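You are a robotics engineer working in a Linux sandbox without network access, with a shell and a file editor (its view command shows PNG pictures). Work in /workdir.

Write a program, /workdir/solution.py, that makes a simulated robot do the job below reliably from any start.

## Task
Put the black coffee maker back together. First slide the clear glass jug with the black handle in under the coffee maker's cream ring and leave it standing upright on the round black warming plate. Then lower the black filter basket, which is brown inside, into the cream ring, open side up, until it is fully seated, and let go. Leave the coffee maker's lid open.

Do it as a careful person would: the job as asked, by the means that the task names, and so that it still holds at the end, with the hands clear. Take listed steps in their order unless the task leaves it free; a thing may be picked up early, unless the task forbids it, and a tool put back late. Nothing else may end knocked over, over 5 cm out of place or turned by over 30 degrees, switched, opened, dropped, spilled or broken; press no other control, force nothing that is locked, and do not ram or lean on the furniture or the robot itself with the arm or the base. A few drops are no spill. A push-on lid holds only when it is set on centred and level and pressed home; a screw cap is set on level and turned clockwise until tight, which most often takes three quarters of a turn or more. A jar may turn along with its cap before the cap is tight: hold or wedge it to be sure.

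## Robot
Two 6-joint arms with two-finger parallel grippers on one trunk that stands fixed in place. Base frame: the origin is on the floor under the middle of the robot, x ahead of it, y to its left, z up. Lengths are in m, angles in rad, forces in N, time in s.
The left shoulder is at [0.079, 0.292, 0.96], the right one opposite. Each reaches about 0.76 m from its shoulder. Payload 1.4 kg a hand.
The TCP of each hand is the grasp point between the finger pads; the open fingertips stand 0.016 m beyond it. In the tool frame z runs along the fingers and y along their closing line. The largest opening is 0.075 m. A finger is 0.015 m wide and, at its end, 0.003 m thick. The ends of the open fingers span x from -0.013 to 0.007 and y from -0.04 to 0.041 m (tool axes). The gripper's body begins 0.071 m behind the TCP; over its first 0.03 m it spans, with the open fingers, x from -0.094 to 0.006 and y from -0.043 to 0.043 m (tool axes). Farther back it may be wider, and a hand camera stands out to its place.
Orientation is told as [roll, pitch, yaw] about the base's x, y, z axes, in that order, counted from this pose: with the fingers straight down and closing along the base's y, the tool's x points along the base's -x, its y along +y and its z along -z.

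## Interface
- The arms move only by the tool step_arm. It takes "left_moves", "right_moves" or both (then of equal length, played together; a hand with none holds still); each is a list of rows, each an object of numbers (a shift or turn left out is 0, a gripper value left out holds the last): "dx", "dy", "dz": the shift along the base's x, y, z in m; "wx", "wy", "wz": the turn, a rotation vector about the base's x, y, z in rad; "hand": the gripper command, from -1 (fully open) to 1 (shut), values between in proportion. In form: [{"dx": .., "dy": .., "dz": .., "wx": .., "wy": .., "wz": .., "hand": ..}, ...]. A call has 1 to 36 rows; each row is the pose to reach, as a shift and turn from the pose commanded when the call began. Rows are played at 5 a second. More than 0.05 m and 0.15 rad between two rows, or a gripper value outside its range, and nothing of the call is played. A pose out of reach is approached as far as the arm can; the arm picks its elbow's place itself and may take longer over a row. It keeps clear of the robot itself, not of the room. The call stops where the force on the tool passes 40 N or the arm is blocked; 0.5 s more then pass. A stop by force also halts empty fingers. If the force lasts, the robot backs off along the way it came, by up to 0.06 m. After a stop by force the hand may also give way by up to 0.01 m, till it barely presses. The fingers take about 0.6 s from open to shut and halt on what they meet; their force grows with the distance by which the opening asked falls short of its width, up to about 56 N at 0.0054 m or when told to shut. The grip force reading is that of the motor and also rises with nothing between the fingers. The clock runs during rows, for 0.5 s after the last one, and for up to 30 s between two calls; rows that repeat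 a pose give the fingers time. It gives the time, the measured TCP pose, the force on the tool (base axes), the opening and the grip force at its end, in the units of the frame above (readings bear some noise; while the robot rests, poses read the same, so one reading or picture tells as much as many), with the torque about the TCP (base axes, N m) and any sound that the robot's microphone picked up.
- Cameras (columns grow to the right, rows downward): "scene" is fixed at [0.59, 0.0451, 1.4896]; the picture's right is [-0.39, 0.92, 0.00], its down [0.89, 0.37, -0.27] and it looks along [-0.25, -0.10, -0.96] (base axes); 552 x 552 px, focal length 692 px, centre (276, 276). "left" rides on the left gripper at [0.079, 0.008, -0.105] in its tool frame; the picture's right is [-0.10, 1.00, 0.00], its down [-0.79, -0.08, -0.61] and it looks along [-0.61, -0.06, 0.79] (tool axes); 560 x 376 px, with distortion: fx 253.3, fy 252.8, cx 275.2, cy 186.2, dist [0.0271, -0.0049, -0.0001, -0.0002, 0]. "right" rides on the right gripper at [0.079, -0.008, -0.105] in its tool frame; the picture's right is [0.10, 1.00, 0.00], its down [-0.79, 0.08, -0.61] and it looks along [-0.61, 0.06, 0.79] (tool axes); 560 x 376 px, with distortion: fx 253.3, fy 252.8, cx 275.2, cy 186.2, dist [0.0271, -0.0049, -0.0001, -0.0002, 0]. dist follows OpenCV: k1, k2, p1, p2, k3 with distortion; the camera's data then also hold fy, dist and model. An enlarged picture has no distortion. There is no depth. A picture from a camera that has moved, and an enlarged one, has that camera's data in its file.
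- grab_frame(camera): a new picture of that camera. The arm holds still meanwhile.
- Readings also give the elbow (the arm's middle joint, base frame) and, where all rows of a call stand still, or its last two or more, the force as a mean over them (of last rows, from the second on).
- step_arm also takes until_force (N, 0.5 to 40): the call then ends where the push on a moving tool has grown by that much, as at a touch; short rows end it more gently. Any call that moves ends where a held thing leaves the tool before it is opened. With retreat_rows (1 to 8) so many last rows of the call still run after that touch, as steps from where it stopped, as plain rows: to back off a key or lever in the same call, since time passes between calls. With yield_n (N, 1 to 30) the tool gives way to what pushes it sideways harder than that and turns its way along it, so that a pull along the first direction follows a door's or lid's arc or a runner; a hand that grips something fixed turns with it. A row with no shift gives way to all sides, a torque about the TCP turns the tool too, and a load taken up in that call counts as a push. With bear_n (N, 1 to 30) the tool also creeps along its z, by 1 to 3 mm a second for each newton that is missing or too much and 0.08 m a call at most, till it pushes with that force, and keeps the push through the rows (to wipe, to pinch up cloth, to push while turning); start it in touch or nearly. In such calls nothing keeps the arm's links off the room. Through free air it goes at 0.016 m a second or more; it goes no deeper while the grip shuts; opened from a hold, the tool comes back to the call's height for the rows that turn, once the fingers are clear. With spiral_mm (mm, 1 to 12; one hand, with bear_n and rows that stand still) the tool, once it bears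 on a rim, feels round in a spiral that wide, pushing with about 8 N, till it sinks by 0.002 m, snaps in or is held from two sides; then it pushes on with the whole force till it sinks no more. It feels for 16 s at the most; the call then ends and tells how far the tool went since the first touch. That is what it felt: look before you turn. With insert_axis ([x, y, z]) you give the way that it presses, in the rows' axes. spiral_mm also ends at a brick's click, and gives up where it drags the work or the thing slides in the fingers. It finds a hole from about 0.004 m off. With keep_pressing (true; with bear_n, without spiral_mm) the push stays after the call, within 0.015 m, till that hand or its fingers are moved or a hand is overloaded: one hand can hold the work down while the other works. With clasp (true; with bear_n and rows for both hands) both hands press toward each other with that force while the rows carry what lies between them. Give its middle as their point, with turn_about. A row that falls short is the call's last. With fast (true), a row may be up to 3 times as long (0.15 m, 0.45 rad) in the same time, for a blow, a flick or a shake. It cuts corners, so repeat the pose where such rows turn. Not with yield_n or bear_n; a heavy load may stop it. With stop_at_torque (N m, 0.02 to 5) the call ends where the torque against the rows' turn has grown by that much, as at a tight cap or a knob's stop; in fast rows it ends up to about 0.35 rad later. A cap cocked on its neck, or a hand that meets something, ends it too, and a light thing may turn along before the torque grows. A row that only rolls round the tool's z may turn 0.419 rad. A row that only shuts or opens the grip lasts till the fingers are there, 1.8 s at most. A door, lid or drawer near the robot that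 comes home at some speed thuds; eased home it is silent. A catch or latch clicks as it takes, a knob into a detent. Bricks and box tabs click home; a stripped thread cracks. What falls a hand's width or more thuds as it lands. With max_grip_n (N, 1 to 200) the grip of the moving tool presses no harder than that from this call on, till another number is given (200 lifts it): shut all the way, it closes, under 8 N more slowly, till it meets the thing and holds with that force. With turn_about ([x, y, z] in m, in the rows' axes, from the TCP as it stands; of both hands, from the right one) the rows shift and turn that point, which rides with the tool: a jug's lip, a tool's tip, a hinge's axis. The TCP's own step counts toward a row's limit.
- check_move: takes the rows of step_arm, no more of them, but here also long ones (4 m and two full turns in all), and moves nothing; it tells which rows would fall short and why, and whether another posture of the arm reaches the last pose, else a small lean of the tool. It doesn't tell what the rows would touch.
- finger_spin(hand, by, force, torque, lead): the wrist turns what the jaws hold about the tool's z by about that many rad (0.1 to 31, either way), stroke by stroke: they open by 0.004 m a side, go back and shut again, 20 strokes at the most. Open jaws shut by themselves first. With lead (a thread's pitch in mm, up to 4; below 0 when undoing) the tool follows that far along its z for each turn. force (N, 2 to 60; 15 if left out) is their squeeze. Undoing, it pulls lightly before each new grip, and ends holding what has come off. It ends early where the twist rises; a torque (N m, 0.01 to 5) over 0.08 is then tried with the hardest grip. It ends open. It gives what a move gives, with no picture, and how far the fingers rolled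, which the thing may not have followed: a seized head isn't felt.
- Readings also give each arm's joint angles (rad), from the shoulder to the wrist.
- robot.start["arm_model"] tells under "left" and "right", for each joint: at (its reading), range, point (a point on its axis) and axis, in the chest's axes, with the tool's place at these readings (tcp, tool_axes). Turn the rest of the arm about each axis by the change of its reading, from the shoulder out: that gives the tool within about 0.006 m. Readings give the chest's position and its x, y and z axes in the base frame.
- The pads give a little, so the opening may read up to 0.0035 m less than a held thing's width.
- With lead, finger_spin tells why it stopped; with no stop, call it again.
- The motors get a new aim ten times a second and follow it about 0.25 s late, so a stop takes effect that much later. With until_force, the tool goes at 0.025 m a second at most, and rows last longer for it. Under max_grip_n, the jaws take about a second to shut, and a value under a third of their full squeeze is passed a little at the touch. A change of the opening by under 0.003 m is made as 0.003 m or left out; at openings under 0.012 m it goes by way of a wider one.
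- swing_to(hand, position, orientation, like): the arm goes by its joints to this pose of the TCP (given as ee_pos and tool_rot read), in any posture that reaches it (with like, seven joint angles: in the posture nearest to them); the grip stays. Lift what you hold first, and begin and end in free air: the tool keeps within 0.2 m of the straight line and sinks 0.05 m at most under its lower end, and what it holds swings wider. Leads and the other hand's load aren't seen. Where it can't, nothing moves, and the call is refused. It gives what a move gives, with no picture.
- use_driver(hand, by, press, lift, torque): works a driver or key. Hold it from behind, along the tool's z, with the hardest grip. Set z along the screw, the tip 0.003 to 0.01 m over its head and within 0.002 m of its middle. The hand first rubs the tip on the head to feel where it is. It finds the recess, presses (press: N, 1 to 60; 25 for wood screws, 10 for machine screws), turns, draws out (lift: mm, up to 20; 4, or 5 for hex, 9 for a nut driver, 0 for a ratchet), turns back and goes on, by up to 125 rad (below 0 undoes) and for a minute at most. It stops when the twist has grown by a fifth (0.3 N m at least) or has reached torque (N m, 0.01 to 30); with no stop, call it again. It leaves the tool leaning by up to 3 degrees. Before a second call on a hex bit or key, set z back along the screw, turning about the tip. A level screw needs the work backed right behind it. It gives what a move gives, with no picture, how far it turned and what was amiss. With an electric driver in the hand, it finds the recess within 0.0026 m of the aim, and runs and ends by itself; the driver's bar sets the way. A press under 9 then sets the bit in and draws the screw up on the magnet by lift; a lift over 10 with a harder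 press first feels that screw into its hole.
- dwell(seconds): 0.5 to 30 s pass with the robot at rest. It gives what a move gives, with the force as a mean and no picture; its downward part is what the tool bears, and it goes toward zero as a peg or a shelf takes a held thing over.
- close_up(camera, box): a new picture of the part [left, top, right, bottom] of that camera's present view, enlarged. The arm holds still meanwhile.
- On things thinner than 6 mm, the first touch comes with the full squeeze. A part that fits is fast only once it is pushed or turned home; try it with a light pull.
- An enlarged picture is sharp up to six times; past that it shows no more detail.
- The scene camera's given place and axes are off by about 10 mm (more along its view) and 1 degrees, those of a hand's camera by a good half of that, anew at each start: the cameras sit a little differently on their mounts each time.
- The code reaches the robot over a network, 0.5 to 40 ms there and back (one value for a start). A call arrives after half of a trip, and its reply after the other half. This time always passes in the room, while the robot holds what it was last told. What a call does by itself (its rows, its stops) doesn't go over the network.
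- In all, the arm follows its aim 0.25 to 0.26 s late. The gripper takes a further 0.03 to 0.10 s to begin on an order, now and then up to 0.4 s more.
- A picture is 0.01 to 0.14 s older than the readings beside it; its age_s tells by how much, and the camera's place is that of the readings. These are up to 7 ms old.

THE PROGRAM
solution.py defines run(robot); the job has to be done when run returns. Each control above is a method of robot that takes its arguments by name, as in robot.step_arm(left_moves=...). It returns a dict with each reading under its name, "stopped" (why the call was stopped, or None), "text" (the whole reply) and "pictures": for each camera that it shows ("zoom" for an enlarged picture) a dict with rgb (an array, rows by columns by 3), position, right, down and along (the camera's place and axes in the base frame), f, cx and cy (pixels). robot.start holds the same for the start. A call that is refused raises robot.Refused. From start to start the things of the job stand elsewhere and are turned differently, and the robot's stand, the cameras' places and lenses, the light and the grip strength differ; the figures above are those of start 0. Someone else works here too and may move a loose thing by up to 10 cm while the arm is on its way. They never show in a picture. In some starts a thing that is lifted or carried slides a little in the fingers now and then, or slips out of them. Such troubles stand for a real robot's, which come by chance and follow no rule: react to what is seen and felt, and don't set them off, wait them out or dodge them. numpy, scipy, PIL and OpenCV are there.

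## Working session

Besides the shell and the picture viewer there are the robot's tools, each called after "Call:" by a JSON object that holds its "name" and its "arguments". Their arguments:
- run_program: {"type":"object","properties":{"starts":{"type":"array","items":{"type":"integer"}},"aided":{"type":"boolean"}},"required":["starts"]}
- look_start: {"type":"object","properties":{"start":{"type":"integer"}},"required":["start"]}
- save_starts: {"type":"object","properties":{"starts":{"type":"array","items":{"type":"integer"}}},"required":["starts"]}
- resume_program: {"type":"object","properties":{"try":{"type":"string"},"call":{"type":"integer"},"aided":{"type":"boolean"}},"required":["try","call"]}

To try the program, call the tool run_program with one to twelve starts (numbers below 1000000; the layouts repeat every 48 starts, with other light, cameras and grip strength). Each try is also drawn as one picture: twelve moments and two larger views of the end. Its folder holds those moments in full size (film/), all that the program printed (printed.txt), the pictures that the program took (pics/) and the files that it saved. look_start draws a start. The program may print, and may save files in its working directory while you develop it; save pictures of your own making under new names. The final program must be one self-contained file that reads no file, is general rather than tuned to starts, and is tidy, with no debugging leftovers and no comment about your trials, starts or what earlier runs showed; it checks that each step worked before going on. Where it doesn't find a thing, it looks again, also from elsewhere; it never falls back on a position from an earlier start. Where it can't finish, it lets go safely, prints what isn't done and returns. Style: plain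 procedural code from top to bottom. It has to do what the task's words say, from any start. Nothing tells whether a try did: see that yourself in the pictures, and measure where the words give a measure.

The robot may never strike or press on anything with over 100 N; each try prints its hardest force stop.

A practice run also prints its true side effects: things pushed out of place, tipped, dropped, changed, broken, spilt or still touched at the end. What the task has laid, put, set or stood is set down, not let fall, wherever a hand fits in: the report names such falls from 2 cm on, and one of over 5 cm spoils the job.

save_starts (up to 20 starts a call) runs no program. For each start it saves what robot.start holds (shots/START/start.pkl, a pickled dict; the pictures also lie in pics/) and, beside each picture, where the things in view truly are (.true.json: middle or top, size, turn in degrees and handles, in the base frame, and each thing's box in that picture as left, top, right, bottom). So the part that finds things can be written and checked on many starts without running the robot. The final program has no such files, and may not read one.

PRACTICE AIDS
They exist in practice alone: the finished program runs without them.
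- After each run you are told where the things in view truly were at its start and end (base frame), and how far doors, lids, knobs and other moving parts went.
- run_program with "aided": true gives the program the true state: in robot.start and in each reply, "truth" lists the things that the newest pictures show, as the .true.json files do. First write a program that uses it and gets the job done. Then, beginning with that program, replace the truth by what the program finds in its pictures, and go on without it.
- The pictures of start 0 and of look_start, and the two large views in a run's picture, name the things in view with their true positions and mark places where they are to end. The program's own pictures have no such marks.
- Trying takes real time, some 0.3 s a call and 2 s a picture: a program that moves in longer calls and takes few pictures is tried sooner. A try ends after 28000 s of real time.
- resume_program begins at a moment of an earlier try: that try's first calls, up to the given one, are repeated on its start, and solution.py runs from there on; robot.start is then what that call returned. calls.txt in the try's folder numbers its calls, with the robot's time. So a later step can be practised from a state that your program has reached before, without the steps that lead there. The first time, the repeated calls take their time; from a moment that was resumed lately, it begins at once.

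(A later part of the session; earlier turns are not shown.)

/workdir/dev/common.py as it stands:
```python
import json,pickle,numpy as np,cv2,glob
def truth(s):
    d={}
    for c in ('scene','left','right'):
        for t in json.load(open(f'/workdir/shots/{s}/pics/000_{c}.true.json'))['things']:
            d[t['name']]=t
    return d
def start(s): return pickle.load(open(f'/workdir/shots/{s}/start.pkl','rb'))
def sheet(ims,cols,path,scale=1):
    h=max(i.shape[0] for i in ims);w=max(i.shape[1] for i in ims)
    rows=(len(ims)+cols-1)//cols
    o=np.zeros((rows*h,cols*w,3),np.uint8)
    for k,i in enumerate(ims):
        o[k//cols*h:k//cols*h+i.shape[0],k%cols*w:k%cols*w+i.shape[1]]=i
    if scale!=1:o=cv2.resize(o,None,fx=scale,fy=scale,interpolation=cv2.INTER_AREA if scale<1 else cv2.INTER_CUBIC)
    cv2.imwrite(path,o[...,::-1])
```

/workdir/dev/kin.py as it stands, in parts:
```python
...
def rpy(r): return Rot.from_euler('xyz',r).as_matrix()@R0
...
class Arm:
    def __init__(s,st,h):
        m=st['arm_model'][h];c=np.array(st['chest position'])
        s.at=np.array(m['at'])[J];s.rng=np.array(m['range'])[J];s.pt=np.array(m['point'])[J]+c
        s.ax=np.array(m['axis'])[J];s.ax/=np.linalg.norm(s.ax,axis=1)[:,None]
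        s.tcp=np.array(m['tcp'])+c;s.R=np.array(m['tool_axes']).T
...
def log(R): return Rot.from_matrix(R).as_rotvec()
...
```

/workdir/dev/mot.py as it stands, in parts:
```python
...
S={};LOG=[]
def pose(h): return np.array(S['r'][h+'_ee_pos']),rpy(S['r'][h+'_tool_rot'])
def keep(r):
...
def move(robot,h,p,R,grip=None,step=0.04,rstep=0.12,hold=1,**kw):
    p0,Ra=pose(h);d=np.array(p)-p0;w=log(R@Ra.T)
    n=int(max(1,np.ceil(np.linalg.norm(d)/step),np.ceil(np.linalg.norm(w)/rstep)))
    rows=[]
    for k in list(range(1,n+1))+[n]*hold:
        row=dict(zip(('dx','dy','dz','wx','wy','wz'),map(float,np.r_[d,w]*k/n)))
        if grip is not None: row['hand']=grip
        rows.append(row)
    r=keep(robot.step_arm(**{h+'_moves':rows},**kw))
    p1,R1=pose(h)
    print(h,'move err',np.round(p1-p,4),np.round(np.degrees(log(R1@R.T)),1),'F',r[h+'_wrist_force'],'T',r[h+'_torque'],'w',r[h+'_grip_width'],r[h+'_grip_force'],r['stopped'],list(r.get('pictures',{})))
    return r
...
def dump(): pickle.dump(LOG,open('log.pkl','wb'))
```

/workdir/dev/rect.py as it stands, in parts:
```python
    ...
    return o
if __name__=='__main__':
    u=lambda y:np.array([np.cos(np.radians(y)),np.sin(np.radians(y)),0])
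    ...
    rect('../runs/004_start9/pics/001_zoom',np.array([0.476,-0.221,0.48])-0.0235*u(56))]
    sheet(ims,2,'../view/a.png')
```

View /workdir/view/a.png

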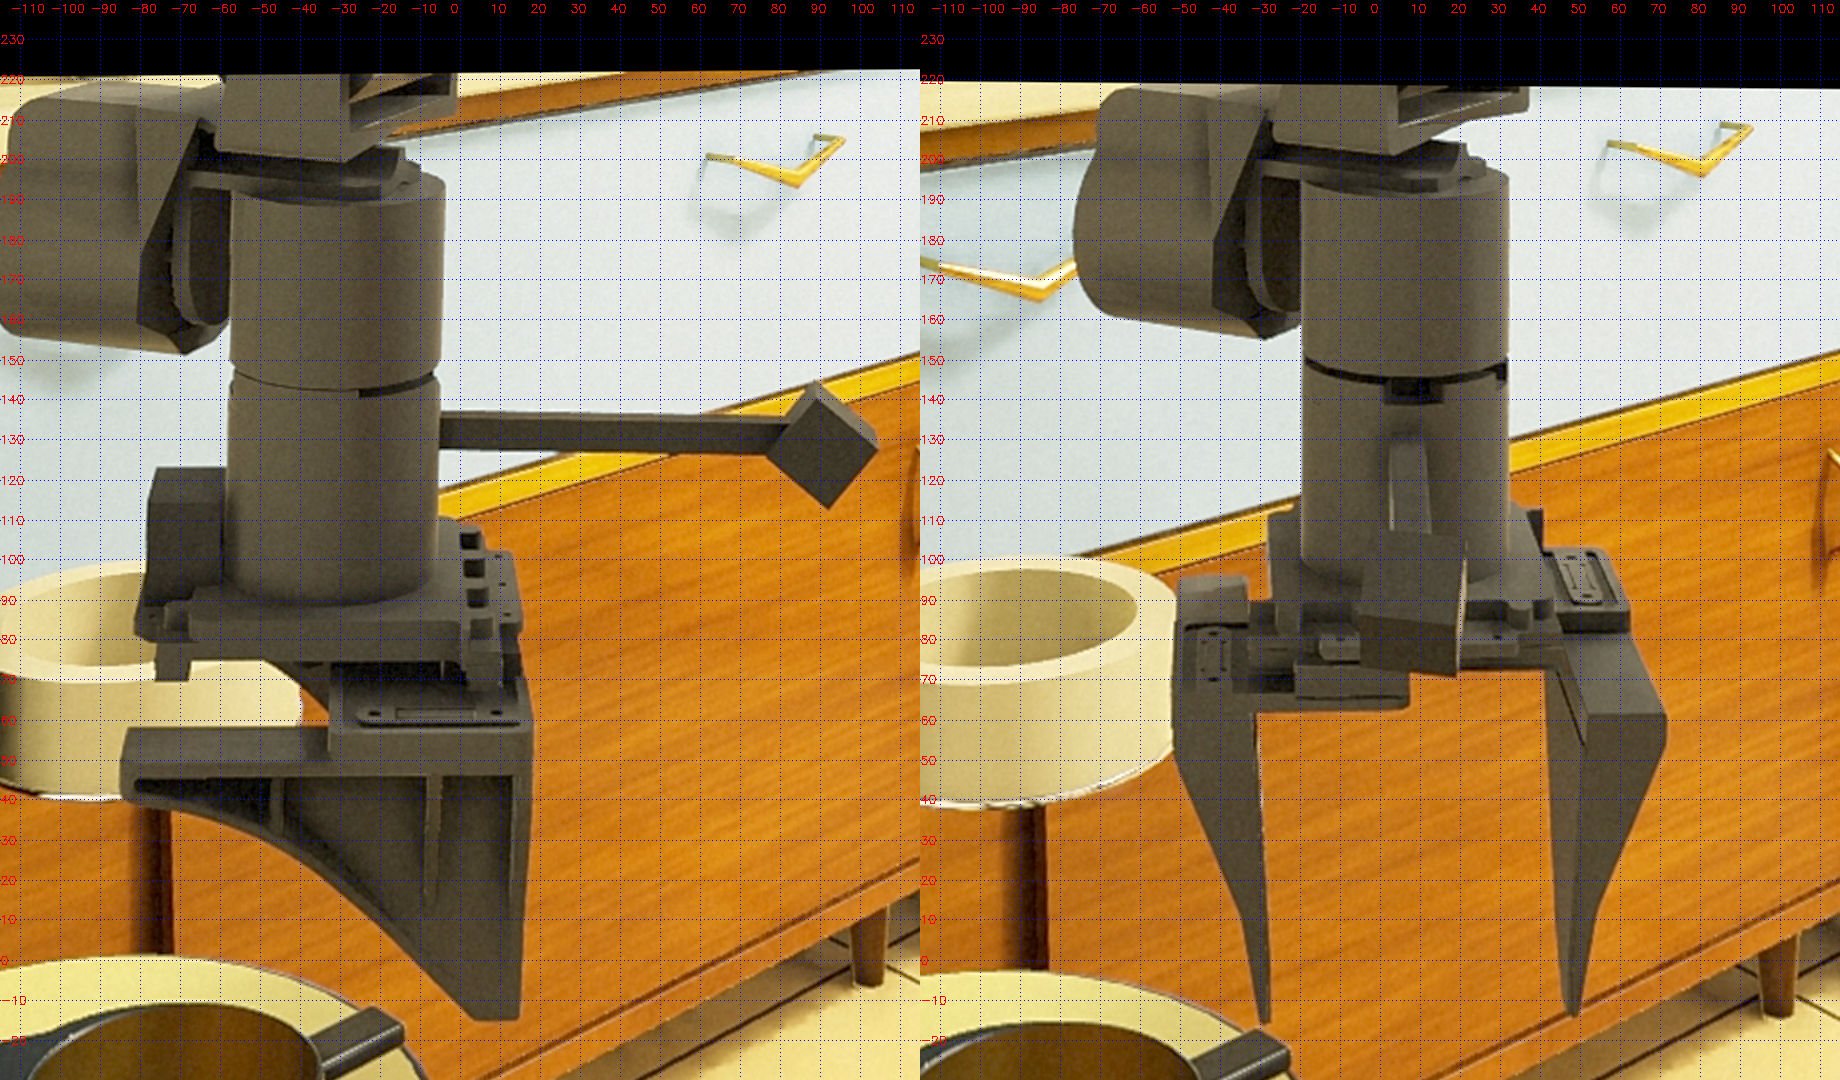

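```bash
cd /workdir/dev; cat > geo.py <<'E'
import numpy as np, cv2
from scipy.spatial.transform import Rotation
DARK,BROWN,GLASS,ROOM,TOP,CREAM=0.,.25,.35,.7,.75,1.
def turn(v): return cv2.Rodrigues(np.asarray(v,float))[0]
def rotvec(R): return Rotation.from_matrix(R).as_rotvec()
def frame(p=(0,0,0),R=np.eye(3)):
    T=np.eye(4);T[:3,:3]=R;T[:3,3]=p;return T
def inv(T): return frame(-T[:3,:3].T@T[:3,3],T[:3,:3].T)
def put(T,P): return P@T[:3,:3].T+T[:3,3]
def unit(v): return v/(np.linalg.norm(v,axis=-1,keepdims=True)+1e-12)
def nudge(T,x): return T@frame(x[:3],turn(x[3:]))
def loft(rings,shades):
    rings=np.asarray(rings,float);nxt=np.roll(rings,-1,1)
    quad=np.stack([rings[:-1],nxt[:-1],nxt[1:],rings[1:]],2)
    normal=unit(np.cross(quad[:,:,2]-quad[:,:,0],quad[:,:,3]-quad[:,:,1]))
    shade=np.broadcast_to(np.reshape(shades,(-1,1)),normal.shape[:2])
    face=np.concatenate([normal,shade[...,None]],2)
    E=np.concatenate([np.concatenate([rings[1:-1],nxt[1:-1],face[:-1],face[1:]],2).reshape(-1,14),
        np.concatenate([rings[:-1],rings[1:],face,np.roll(face,1,1)],2).reshape(-1,14)])
    L=np.linalg.norm(E[:,3:6]-E[:,:3],axis=1)
    n=np.ceil(L/0.006-1e-3).astype(int)
    E=np.repeat(E,n,0);u=np.concatenate([(np.arange(k)+.5)/k for k in n if k])
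    return dict(quad=quad.reshape(-1,4,3),normal=normal.reshape(-1,3),shade=shade.ravel(),
        point=E[:,:3]+u[:,None]*(E[:,3:6]-E[:,:3]),tangent=unit(E[:,3:6]-E[:,:3]),face1=E[:,6:10],face2=E[:,10:])
def lathe(profile,n=48,at=(0,0,0)):
    a=np.arange(n)*2*np.pi/n;k=1+(np.pi/n)**2/4
    return loft([np.c_[r*k*np.cos(a),r*k*np.sin(a),np.full(n,z)]+at for r,z,_ in profile],[s for _,_,s in profile[:-1]])
def capped(rings,shade=DARK):
    rings=np.array(rings,float)
    return loft([rings[0]*0+rings[0].mean(0),*rings,rings[-1]*0+rings[-1].mean(0)],shade)
def oblong(x0,x1,y0,y1,z,r=0.):
    if not r: return np.array([[x1,y1,z],[x0,y1,z],[x0,y0,z],[x1,y0,z]])
    C=oblong(x0+r,x1-r,y0+r,y1-r,z);a=(np.arange(4)[:,None]+np.linspace(0,1,4))*np.pi/2
    return (C[:,None]+r*np.stack([np.cos(a),np.sin(a),0*a],2)).reshape(-1,3)
def block(x0,x1,y0,y1,z0,z1,r=0.,T=np.eye(4)):
    return capped([put(T,oblong(x0,x1,y0,y1,z,r)) for z in (z0,z1)])
def rod(path,r):
    P=np.array([[x,0,z] for x,z in path]);t=unit(np.gradient(P,axis=0));a=np.arange(16)*np.pi/8
    y=np.array([0,1.,0])
    return capped([p+r*(np.outer(np.cos(a),y)+np.outer(np.sin(a),np.cross(d,y))) for p,d in zip(P,t)])
def join(*parts): return {k:np.concatenate([p[k] for p in parts]) for k in parts[0]}
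def cast(faces,rays):
    Q,N,S=faces;rays=rays.astype('f');inside=np.ones((len(rays),len(Q)),bool)
    for i in range(4): inside&=rays@np.cross(Q[:,i],Q[:,(i+1)%4]).T.astype('f')<=1e-9
    r,c=np.nonzero(inside)
    d=(N[c]*Q[c,0]).sum(1)/((N[c]*rays[r]).sum(1)-1e-12);ok=d>0;r,c,d=r[ok],c[ok],d[ok]
    o=np.argsort(-d);depth=np.full(len(rays),9.);shade=np.full(len(rays),ROOM)
    depth[r[o]]=d[o];shade[r[o]]=S[c[o]]
    return depth,shade
def facing(placed):
    out=[]
    for m,T in placed:
        Q=put(T,m['quad']);N=m['normal']@T[:3,:3].T;k=((N*Q[:,0]).sum(1)<0)&(Q[:,:,2].max(1)>0.01)
        out.append((Q[k],N[k],m['shade'][k]))
    return [np.concatenate(x) for x in zip(*out)]
def pixels(v,X): return X[...,:2]/X[...,2:]*v['f']+v['c']
def outline(v,m,T,faces):
    eye=inv(T)[:3,3];to=eye-m['point']
    a=(m['face1'][:,:3]*to).sum(1)>0;b=(m['face2'][:,:3]*to).sum(1)>0
    k=(a!=b)|(a&b&(m['face1'][:,3]!=m['face2'][:,3]))
    P=m['point'][k];X=put(T,P);n=unit(np.cross(X,m['tangent'][k]@T[:3,:3].T)[:,:2]);uv=pixels(v,X)
    h,w=v['rgb'].shape[:2];k=(X[:,2]>.02)&(uv>6).all(1)&(uv<[w-7,h-7]).all(1)
    P,X,n,uv=P[k],X[k],n[k],uv[k]
    gap=np.c_[n,0*n[:,0]]*(0.0004/X[:,2:]);ray=X/X[:,2:]
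    d0,s0=cast(faces,ray-gap);d1,s1=cast(faces,ray+gap)
    d0,d1=d0-X[:,2],d1-X[:,2]
    k=(np.minimum(d0,d1)>-.008)&(np.minimum(d0,d1)<.008)&((s0!=s1)|((s0>=GLASS)&(abs(d0-d1)>.01)))
    lo,hi=np.minimum(s0,s1),np.maximum(s0,s1)
    signed=(lo<GLASS)&(hi>GLASS)
    return P[k],(n*np.where(s1>s0,1,-1)[:,None])[k],signed[k]
def match(v,uv,n,signed,reach):
    s=np.arange(-reach-1,reach+1.1,.5)
    g=(uv[:,None]+s[None,:,None]*n[:,None]).astype('f')
    I=cv2.remap(v['log'],g[...,0],g[...,1],cv2.INTER_LINEAR,borderMode=cv2.BORDER_REPLICATE)
    d=I[:,2:]-I[:,:-2];s=s[1:-1]
    r=np.where(signed[:,None],d.mean(2),np.sqrt((d**2).mean(2)))
    m=r[:,1:-1];peak=(m>=r[:,2:])&(m>r[:,:-2])&(m>0.012)
    sc=peak*np.sqrt(np.clip(m,0,.2))*np.exp(-(s[1:-1]/reach)**2)
    j=sc.argmax(1);i=np.arange(len(j));l,c,h=r[i,j],r[i,j+1],r[i,j+2]
    off=s[j+1]+.5*np.clip(.5*(l-h)/np.minimum(l-2*c+h,-1e-9),-.5,.5)
    return off,np.where(sc[i,j]>0,np.clip(c/.06,0,1),0)
def view(p):
    rgb=p['rgb'];f=np.array([p['f'],p.get('fy',p['f'])]);c=np.array([p['cx'],p['cy']])-.5
    if 'dist' in p:
        rgb=cv2.undistort(rgb,np.array([[f[0],0,c[0]],[0,f[1],c[1]],[0,0,1]]),np.array(p['dist'],float))
    U,_,Vt=np.linalg.svd(np.array([p['right'],p['down'],p['along']]).T)
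    return dict(rgb=rgb,f=f,c=c,told=frame(p['position'],U@Vt),log=np.log(cv2.GaussianBlur(rgb.astype('f'),(0,0),.7)+60))
E
cat > shapes.py <<'E'
from geo import *
D=dict(ro=.073,ri=.056,rt=.207,rb=.156,pr=.055,br=.072,bz=-.002,cx0=-.152,cx1=-.075,cy=.058,cr=.02,cz=.254,lx1=-.068,ly=.06,lz=.06,
 sw=.009,st=.0045,sl=.025,lidw=.06,
 tr=.157,ti=.150,tt=.010,lr=.152,li=.146,lt=.010,
 fr=.066,f0=.052,f1=.058,kr=.052,ki=.050,kf=.021,kc=.051,tw=.009,t0=.079,t1=.087,
 jr=.06,jt=.049,jz=.085,b0=.090,b1=.106,br0=.0595,br1=.057,hr=.0065,hx=.1015,hz=.098,hb=.025,hc=.015,hs=0.)
def build(D):
    g=type('g',(),D)
    machine=join(lathe([(g.ri,g.rb,CREAM),(g.ro,g.rb,CREAM),(g.ro,g.rt,CREAM),(g.ri,g.rt,CREAM),(g.ri,g.rb,CREAM)]),
      lathe([(0,-.029,DARK),(g.br,-.029,DARK),(g.br,g.bz,DARK),(0,g.bz,DARK)]),
      block(g.cx0,0,-g.ly,g.ly,-.029,-.003,.012),block(g.cx0,g.lx1,-g.ly,g.ly,-.003,g.lz,.012),
      block(g.cx0,g.cx1,-g.cy,g.cy,g.lz,g.cz,g.cr),
      block(0,g.sl,-g.sw,g.sw,-g.st,g.st,0,frame((.074,0,.185),turn((0,-np.radians(25),0)))))
    table=lathe([(0,-g.tt,DARK),(g.tr-.003,-g.tt,DARK),(g.tr,-g.tt+.003,DARK),(g.tr,-.003,DARK),(g.tr-.003,0,DARK),(g.ti,0,TOP),(0,0,TOP)],72)
    low=lathe([(0,-g.lt,DARK),(g.lr-.003,-g.lt,DARK),(g.lr,-g.lt+.003,DARK),(g.lr,-.003,DARK),(g.lr-.003,0,DARK),(g.li,0,TOP),(0,0,TOP)],72)
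    basket=join(lathe([(0,0,DARK),(g.kf,0,DARK),(g.kc,g.f0,DARK),(g.fr,g.f0,DARK),(g.fr,g.f1,DARK),(g.kr,g.f1,DARK),(g.kr,.092,DARK),(g.ki,.092,BROWN),(g.ki,.055,BROWN),(.018,.004,BROWN),(0,.004,BROWN)]),
      block(.051,.098,-g.tw,g.tw,g.t0,g.t1))
    a=np.linspace(0,np.pi/2,5)
    path=[(.056,g.hz-g.hs),(.07,g.hz-g.hs/2),*zip(g.hx-g.hc+g.hc*np.sin(a),g.hz-g.hc+g.hc*np.cos(a)),(g.hx,g.hz-g.hc-.01),(g.hx,g.hb)]
    jug=join(lathe([(0,0,GLASS),(.05,0,GLASS),(g.jr-.002,.005,GLASS),(g.jr,.014,GLASS),(g.jr,g.jz,GLASS),(g.br0,g.b0,DARK),(g.br1,g.b1,GLASS),(g.jt,.135,GLASS),(g.jt-.002,.135,GLASS),(.056,.085,GLASS),(.056,.005,GLASS),(0,.005,GLASS)]),rod(path,g.hr))
    return dict(machine=machine,table=table,low=low,basket=basket,jug=jug)
def finger(side,w):
    S=[(-.066,-.094,.0215),(-.047,-.094,.0215),(-.035,-.06,.017),(-.01,-.03,.007),(.016,-.006,.003)]
    return capped([oblong(x,.0065,*sorted((side*w/2,side*(w/2+t))),z) for z,x,t in S])
def hand(w): return join(finger(1,w),finger(-1,w),block(-.094,.006,-.045,.045,-.1,-.06))
E
cat > fit1.py <<'E'
from common import *
from shapes import *
import sys
from kin import rpy
rz=lambda d:turn((0,0,np.radians(d)))
def world(t):
    P=np.array(t['warming plate']['top']);W=dict(machine=frame(P,rz(155)),table=frame(P+[-.103,-.267,.031]),low=frame(P+[.015,-.005,-.029]))
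    for n,k,o in (('jug','coffee jug',.0235),('basket','filter basket',.016)):
        R=rz(t[k]['yaw']);W[n]=frame(np.r_[t[k]['centre'][:2],.48]-o*R[:,0],R)
    return W
def draw(v,M,W,C,scale=1,names=None,extra=[]):
    im=(255*(v['rgb']/255.)**.7).astype(np.uint8);im=cv2.resize(im,None,fx=scale,fy=scale,interpolation=cv2.INTER_CUBIC)
    F=facing([(M[n],inv(C)@W[n]) for n in W]+extra)
    for n in names or W:
        T=inv(C)@W[n];P,nn,sg=outline(v,M[n],T,F)
        for (x,y),s in zip((pixels(v,put(T,P))+.5)*scale-.5,sg): cv2.circle(im,(int(x*16),int(y*16)),12,(255,0,0) if s else (0,80,255),-1,cv2.LINE_AA,4)
    return im
def jac(v,X,n):
    g=np.c_[n*v['f'],-(n*v['f']*X[:,:2]).sum(1)/X[:,2]]/X[:,2:]
    return np.c_[g,np.cross(X,g)]
def fitcam(v,M,W,C,extra=[],names=None,shift=30,sp=.01,sr=.05):
    names=names or list(W)
    def get(C):
        F=facing([(M[n],inv(C)@W[n]) for n in W]+extra);o=[]
        for n in names:
            P,nn,sg=outline(v,M[n],inv(C)@W[n],F);o.append((put(W[n],P),nn,sg))
        return [np.concatenate(x) for x in zip(*o)]
    C0=C;P,n,sg=get(C)
    L=cv2.GaussianBlur(v['log'].mean(2),(0,0),1.5);gy,gx=np.gradient(L);mg=np.hypot(gx,gy)+.02;gx/=mg;gy/=mg
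    best=(-1,);h,w=L.shape
    for ro in np.radians([-4,-2,0,2,4]) if sr>.03 else [0]:
        C1=C@frame(R=turn((0,0,ro)));uv=pixels(v,put(inv(C1),P))
        S=np.mgrid[-shift:shift+1:2,-shift:shift+1:2].reshape(2,-1).T
        U=np.rint(uv[None]+S[:,None]).astype(int);x=U[...,0].clip(0,w-1);y=U[...,1].clip(0,h-1)
        r=gx[y,x]*n[:,0]+gy[y,x]*n[:,1];sc=np.where(sg,r,.5*abs(r)).mean(1);k=sc.argmax()
        if sc[k]>best[0]:best=(sc[k],C1@frame(R=turn((S[k,1]/v['f'][0],-S[k,0]/v['f'][0],0))))
    C=best[1]
    for reach in (10,8,6,4,3,3,2):
        P,n,sg=get(C)
        for it in range(2):
            X=put(inv(C),P);off,wt=match(v,pixels(v,X),n,sg,reach)
            J=-jac(v,X,n);d=inv(C0)@C;x0=np.r_[d[:3,3],rotvec(d[:3,:3])];Pr=np.diag(1/np.array([sp]*3+[sr]*3)**2);dx=np.zeros(6)
            for k in range(4):
                ww=wt/(1+((off-J@dx)/(reach/3))**2)**2/2
                dx=np.linalg.solve(J.T@(J*ww[:,None])+Pr,J.T@(ww*off)-Pr@x0)
            C=nudge(C,dx)
    return C,(wt*(abs(off)<1)).mean()
def handextra(l,C):
    h=l['cam'];r=l['read'];Tt=frame(r[h+'_ee_pos'],rpy(r[h+'_tool_rot']))
    return [(hand(r[h+'_grip_width']),inv(view(l['pic'])['told'])@Tt)]
if __name__=='__main__':
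    L=pickle.load(open('../runs/005_start0/log.pkl','rb'));M=build(D);W=world(truth(0));ims=[];out=[]
    for l in L:
        if l['zoom']:continue
        v=view(l['pic']);ex=handextra(l,None);C,q=fitcam(v,M,W,v['told'],ex)
        print(l['cam'],np.round(q,2),np.round((C[:3,3]-v['told'][:3,3])*1e3,1),np.round(np.degrees(rotvec(C[:3,:3]@v['told'][:3,:3].T)),1))
        ims.append(draw(v,M,W,C,1.7,extra=ex));out.append(C)
    pickle.dump(out,open('cams0.pkl','wb'))
    sheet([ims[i] for i in (2,4,13,15,18,20)],2,'../view/a.png')
E
time python3 fit1.py
```

```text
left 0.38 [ 16.9   4.7 -10.4] [-2.6 -0.2  3.5]
right 0.4 [-1.   5.   0.1] [-2.5 -1.2  2.3]
right 0.36 [-2.7 -3.3  1.7] [-2.5 -1.9  3.7]
right 0.45 [ -5.6   1.  -12.2] [-2.4 -3.7  3.6]
right 0.41 [ 4.7  0.3 -1.4] [-0.8  1.5  2.2]
right 0.41 [6.2 7.8 4.4] [-3.3 -1.7  1.7]
right 0.44 [-0.7 -3.1 -5.8] [-2.7 -3.5  1.7]
right 0.46 [ 5.  -5.6 -6.1] [-2.6 -3.6  1.7]
right 0.46 [ 4.8 -4.6 -5.2] [-2.6 -3.5  1.5]
right 0.46 [ 4.8 -4.8 -5.2] [-2.6 -3.5  1.5]
right 0.36 [-8.3  1.9  7.3] [-3.7 -1.8  1.2]
right 0.37 [-1.3  8.5  7.6] [-3.3 -0.4  1.6]
left 0.36 [  4.3  -4.1 -13.8] [-1.7 -0.7  3.7]
left 0.35 [-13.3 -10.7   4.8] [ 0.2 -1.5  4.2]
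left 0.38 [-27.3 -14.6   6.5] [ 0.6 -0.3  5.5]
left 0.36 [ -4.1   2.8 -11.7] [-2.4 -1.2  2.6]
left 0.41 [6.5 3.3 4.4] [-4.2 -0.9  1.8]
left 0.36 [  2.6 -19.6   2.4] [-3.8 -1.9  3.1]
left 0.36 [ 3.6 -7.3  6.6] [-1.5  0.   0.6]
left 0.36 [ -5.6 -13.5   8.7] [0.7 1.  0.6]
left 0.37 [-12.4 -19.4   2.2] [-0.5 -0.4  4.2]
left 0.43 [ 26.    6.9 -14.9] [-3.   1.1  3. ]
real	0m8.669s
user	0m16.266s
sys	0m0.354s
```

View /workdir/view/a.png

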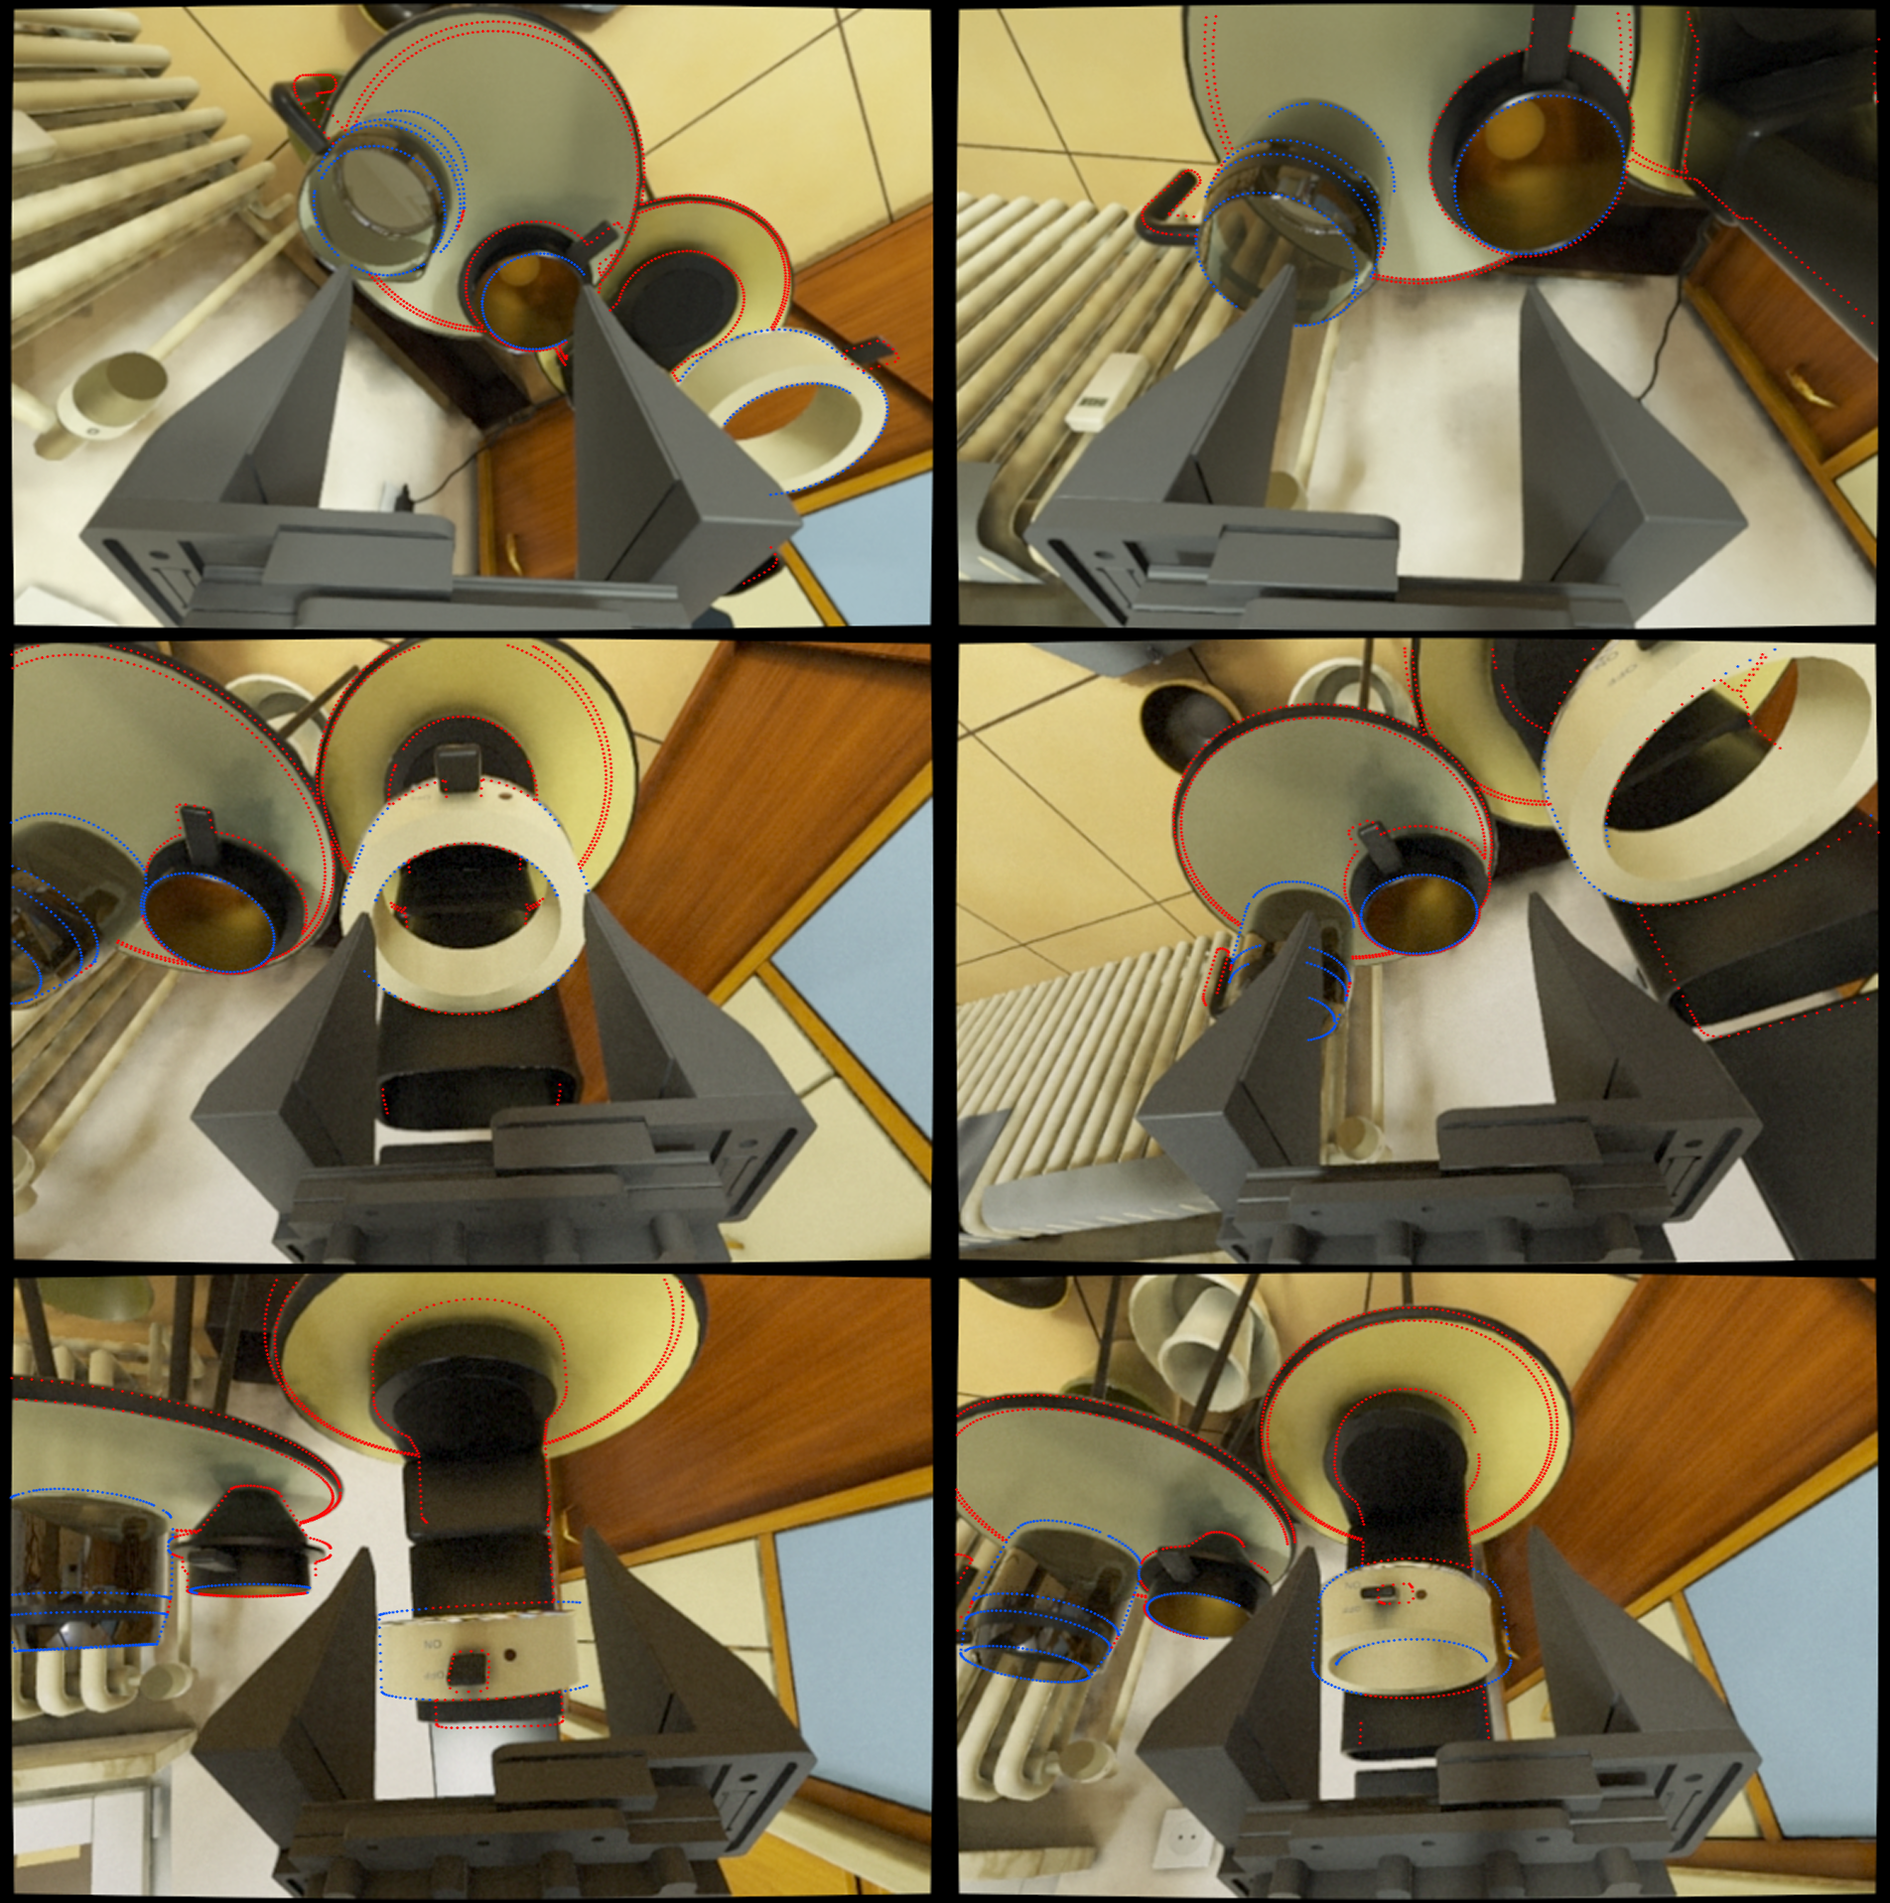

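```bash
cd /workdir/dev; python3 - <<'E'
import re
s=open('geo.py').read()
s=s.replace("def outline(v,m,T,faces):","def outline(v,m,T,faces,index=False):").replace("P=m['point'][k];X=put","I=np.nonzero(k)[0];P=m['point'][k];X=put").replace("P,X,n,uv=P[k],X[k],n[k],uv[k]","I,P,X,n,uv=I[k],P[k],X[k],n[k],uv[k]").replace("return P[k],(n*np","return (I if index else P)[k],(n*np")
s=s.replace("k=(a!=b)|(a&b&(m['face1'][:,3]!=m['face2'][:,3]))","sharp=(m['face1'][:,3]==CREAM)&((m['face1'][:,:3]*m['face2'][:,:3]).sum(1)<.5)\n    k=(a!=b)|(a&b&((m['face1'][:,3]!=m['face2'][:,3])|sharp))")
s=s.replace("((s0!=s1)|((s0>=GLASS)&(abs(d0-d1)>.01)))","((s0!=s1)|(s0==CREAM)|((s0==GLASS)&(abs(d0-d1)>.01)))")
s=s.replace("n=np.ceil(L/0.006-1e-3).astype(int)","n=np.ceil(np.round(L,4)/0.00601).astype(int)")
open('geo.py','w').write(s)
E
cat > ba.py <<'E'
from fit1 import *
import os
def bundle(V,D,X,free,reaches,sd=.004):
    # V: list of dict(v,C,W0,extra,sp,sr,key); X: dict of pose offsets
    def Wof(o):
        W=dict(o['W0'])
        W['table']=W['table']@frame(X['table']);W['low']=W['low']@frame(X['low'])
        W['jug']=W['jug']@frame(X['jug']);W['basket']=W['basket']@frame(X['basket'])
        return W
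    D0=dict(D);objs=['table','low','jug','basket']
    for reach in reaches:
        M=build(D);dM={}
        for k in free:
            for eps in (1e-6,-1e-6):
                M2=build({**D,k:D[k]+eps})
                if all(len(M2[n]['point'])==len(M[n]['point']) for n in M):break
            dM[k]={n:(M2[n]['point']-M[n]['point'])/eps for n in M}
        ng=len(free)+8;N=ng+6*len(V);Js=[];offs=[];wts=[]
        for i,o in enumerate(V):
            v,C,W=o['v'],o['C'],Wof(o);F=facing([(M[n],inv(C)@W[n]) for n in W]+o['extra'])
            for n in W:
                T=inv(C)@W[n];I,nn,sg=outline(v,M[n],T,F,True)
                if not len(I):continue
                Xc=put(T,M[n]['point'][I]);z=v['f'][0]/253
                rc=reach*min(z,2.0)
                off,wt=match(v,pixels(v,Xc),nn,sg,rc);j=jac(v,Xc,nn);J=np.zeros((len(I),N),'f');J[:,ng+6*i:ng+6*i+6]=-j
                g=j[:,:3]@T[:3,:3]
                for a,k in enumerate(free):J[:,a]=(g*dM[k][n][I]).sum(1)
                if n in objs:a=len(free)+2*objs.index(n);J[:,a:a+2]=g[:,:2]
                Js.append(J/min(z,2));offs.append(off/min(z,2));wts.append(wt*(.3 if n=='jug' else 1))
        J=np.concatenate(Js);off=np.concatenate(offs);wt=np.concatenate(wts)
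        s=np.r_[[sd]*len(free),[.02]*4,[.001]*4,np.concatenate([[o['sp']]*3+[o['sr']]*3 for o in V])]
        x0=np.r_[[D[k]-D0[k] for k in free],np.concatenate([X[n][:2] for n in objs]),np.concatenate([np.r_[(inv(o['v']['told'])@o['C'])[:3,3],rotvec((inv(o['v']['told'])@o['C'])[:3,:3])] for o in V])]
        dx=np.zeros(N)
        for k in range(5):
            ww=(wt/(1+((off-J@dx)/(reach/3))**2)**2/2).astype('f')
            dx=np.linalg.solve((J.T@(J*ww[:,None])).astype(float)+np.diag(1/s**2),J.T@(ww*off)-x0/s**2)
        for a,k in enumerate(free):D[k]+=dx[a]
        for a,n in enumerate(objs):X[n][:2]+=dx[len(free)+2*a:len(free)+2*a+2]
        for i,o in enumerate(V):o['C']=nudge(o['C'],dx[ng+6*i:ng+6*i+6])
        print(reach,round((wt*(abs(off)<.7)).sum()/wt.sum(),3),flush=True)
    return Wof
if __name__=='__main__':
    D.update(tr=.168,ti=.162,lr=.168,li=.162,cy=.065,ly=.066)
    X=dict(table=np.zeros(3),low=np.array([.0,.012,0]),jug=np.zeros(3),basket=np.zeros(3));V=[];M=build(D)
    for s in (4,6,12,15,21,34,23,28,31,32,2,8,14,3):
        v=view(start(s)['pictures']['scene']);W=world(truth(s))
        C,q=fitcam(v,M,W,v['told'],names=['machine','basket'],sr=.015,sp=.01)
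        V.append(dict(v=v,C=C,W0=W,extra=[],sp=.01,sr=.017))
    Wof=bundle(V,D,X,['tr','ti','lr','li','cy','ly'],[10,8,8,6,6,4,3,3,2,2],sd=.01)
    print({k:round(x,4) for k,x in D.items()},X)
    pickle.dump((D,X),open('dims1.pkl','wb'))
    M=build(D);sheet([draw(o['v'],M,Wof(o),o['C'],1.7) for o in (V[1],V[5],V[9],V[11])],2,'../view/a.png')
E
time python3 ba.py
```

```text
10 0.431
8 0.705
8 0.752
6 0.779
6 0.782
4 0.821
3 0.844
3 0.844
2 0.875
2 0.872
{'ro': 0.073, 'ri': 0.056, 'rt': 0.207, 'rb': 0.156, 'pr': 0.055, 'br': 0.072, 'bz': -0.002, 'cx0': -0.152, 'cx1': -0.075, 'cy': np.float64(0.0688), 'cr': 0.02, 'cz': 0.254, 'lx1': -0.068, 'ly': np.float64(0.0697), 'lz': 0.06, 'sw': 0.009, 'st': 0.0045, 'sl': 0.025, 'lidw': 0.06, 'tr': np.float64(0.1653), 'ti': np.float64(0.1595), 'tt': 0.01, 'lr': np.float64(0.1701), 'li': np.float64(0.1645), 'lt': 0.01, 'fr': 0.066, 'f0': 0.052, 'f1': 0.058, 'kr': 0.052, 'ki': 0.05, 'kf': 0.021, 'kc': 0.051, 'tw': 0.009, 't0': 0.079, 't1': 0.087, 'jr': 0.06, 'jt': 0.049, 'jz': 0.085, 'b0': 0.09, 'b1': 0.106, 'br0': 0.0595, 'br1': 0.057, 'hr': 0.0065, 'hx': 0.1015, 'hz': 0.098, 'hb': 0.025, 'hc': 0.015, 'hs': 0.0} {'table': array([-0.00063089,  0.00021852,  0.        ]), 'low': array([0.02300537, 0.00639972, 0.        ]), 'jug': array([-0.00072807,  0.00023557,  0.        ]), 'basket': array([0.0002789, 0.0003022, 0.       ])}
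real	0m8.753s
user	0m16.731s
sys	0m0.234s
```

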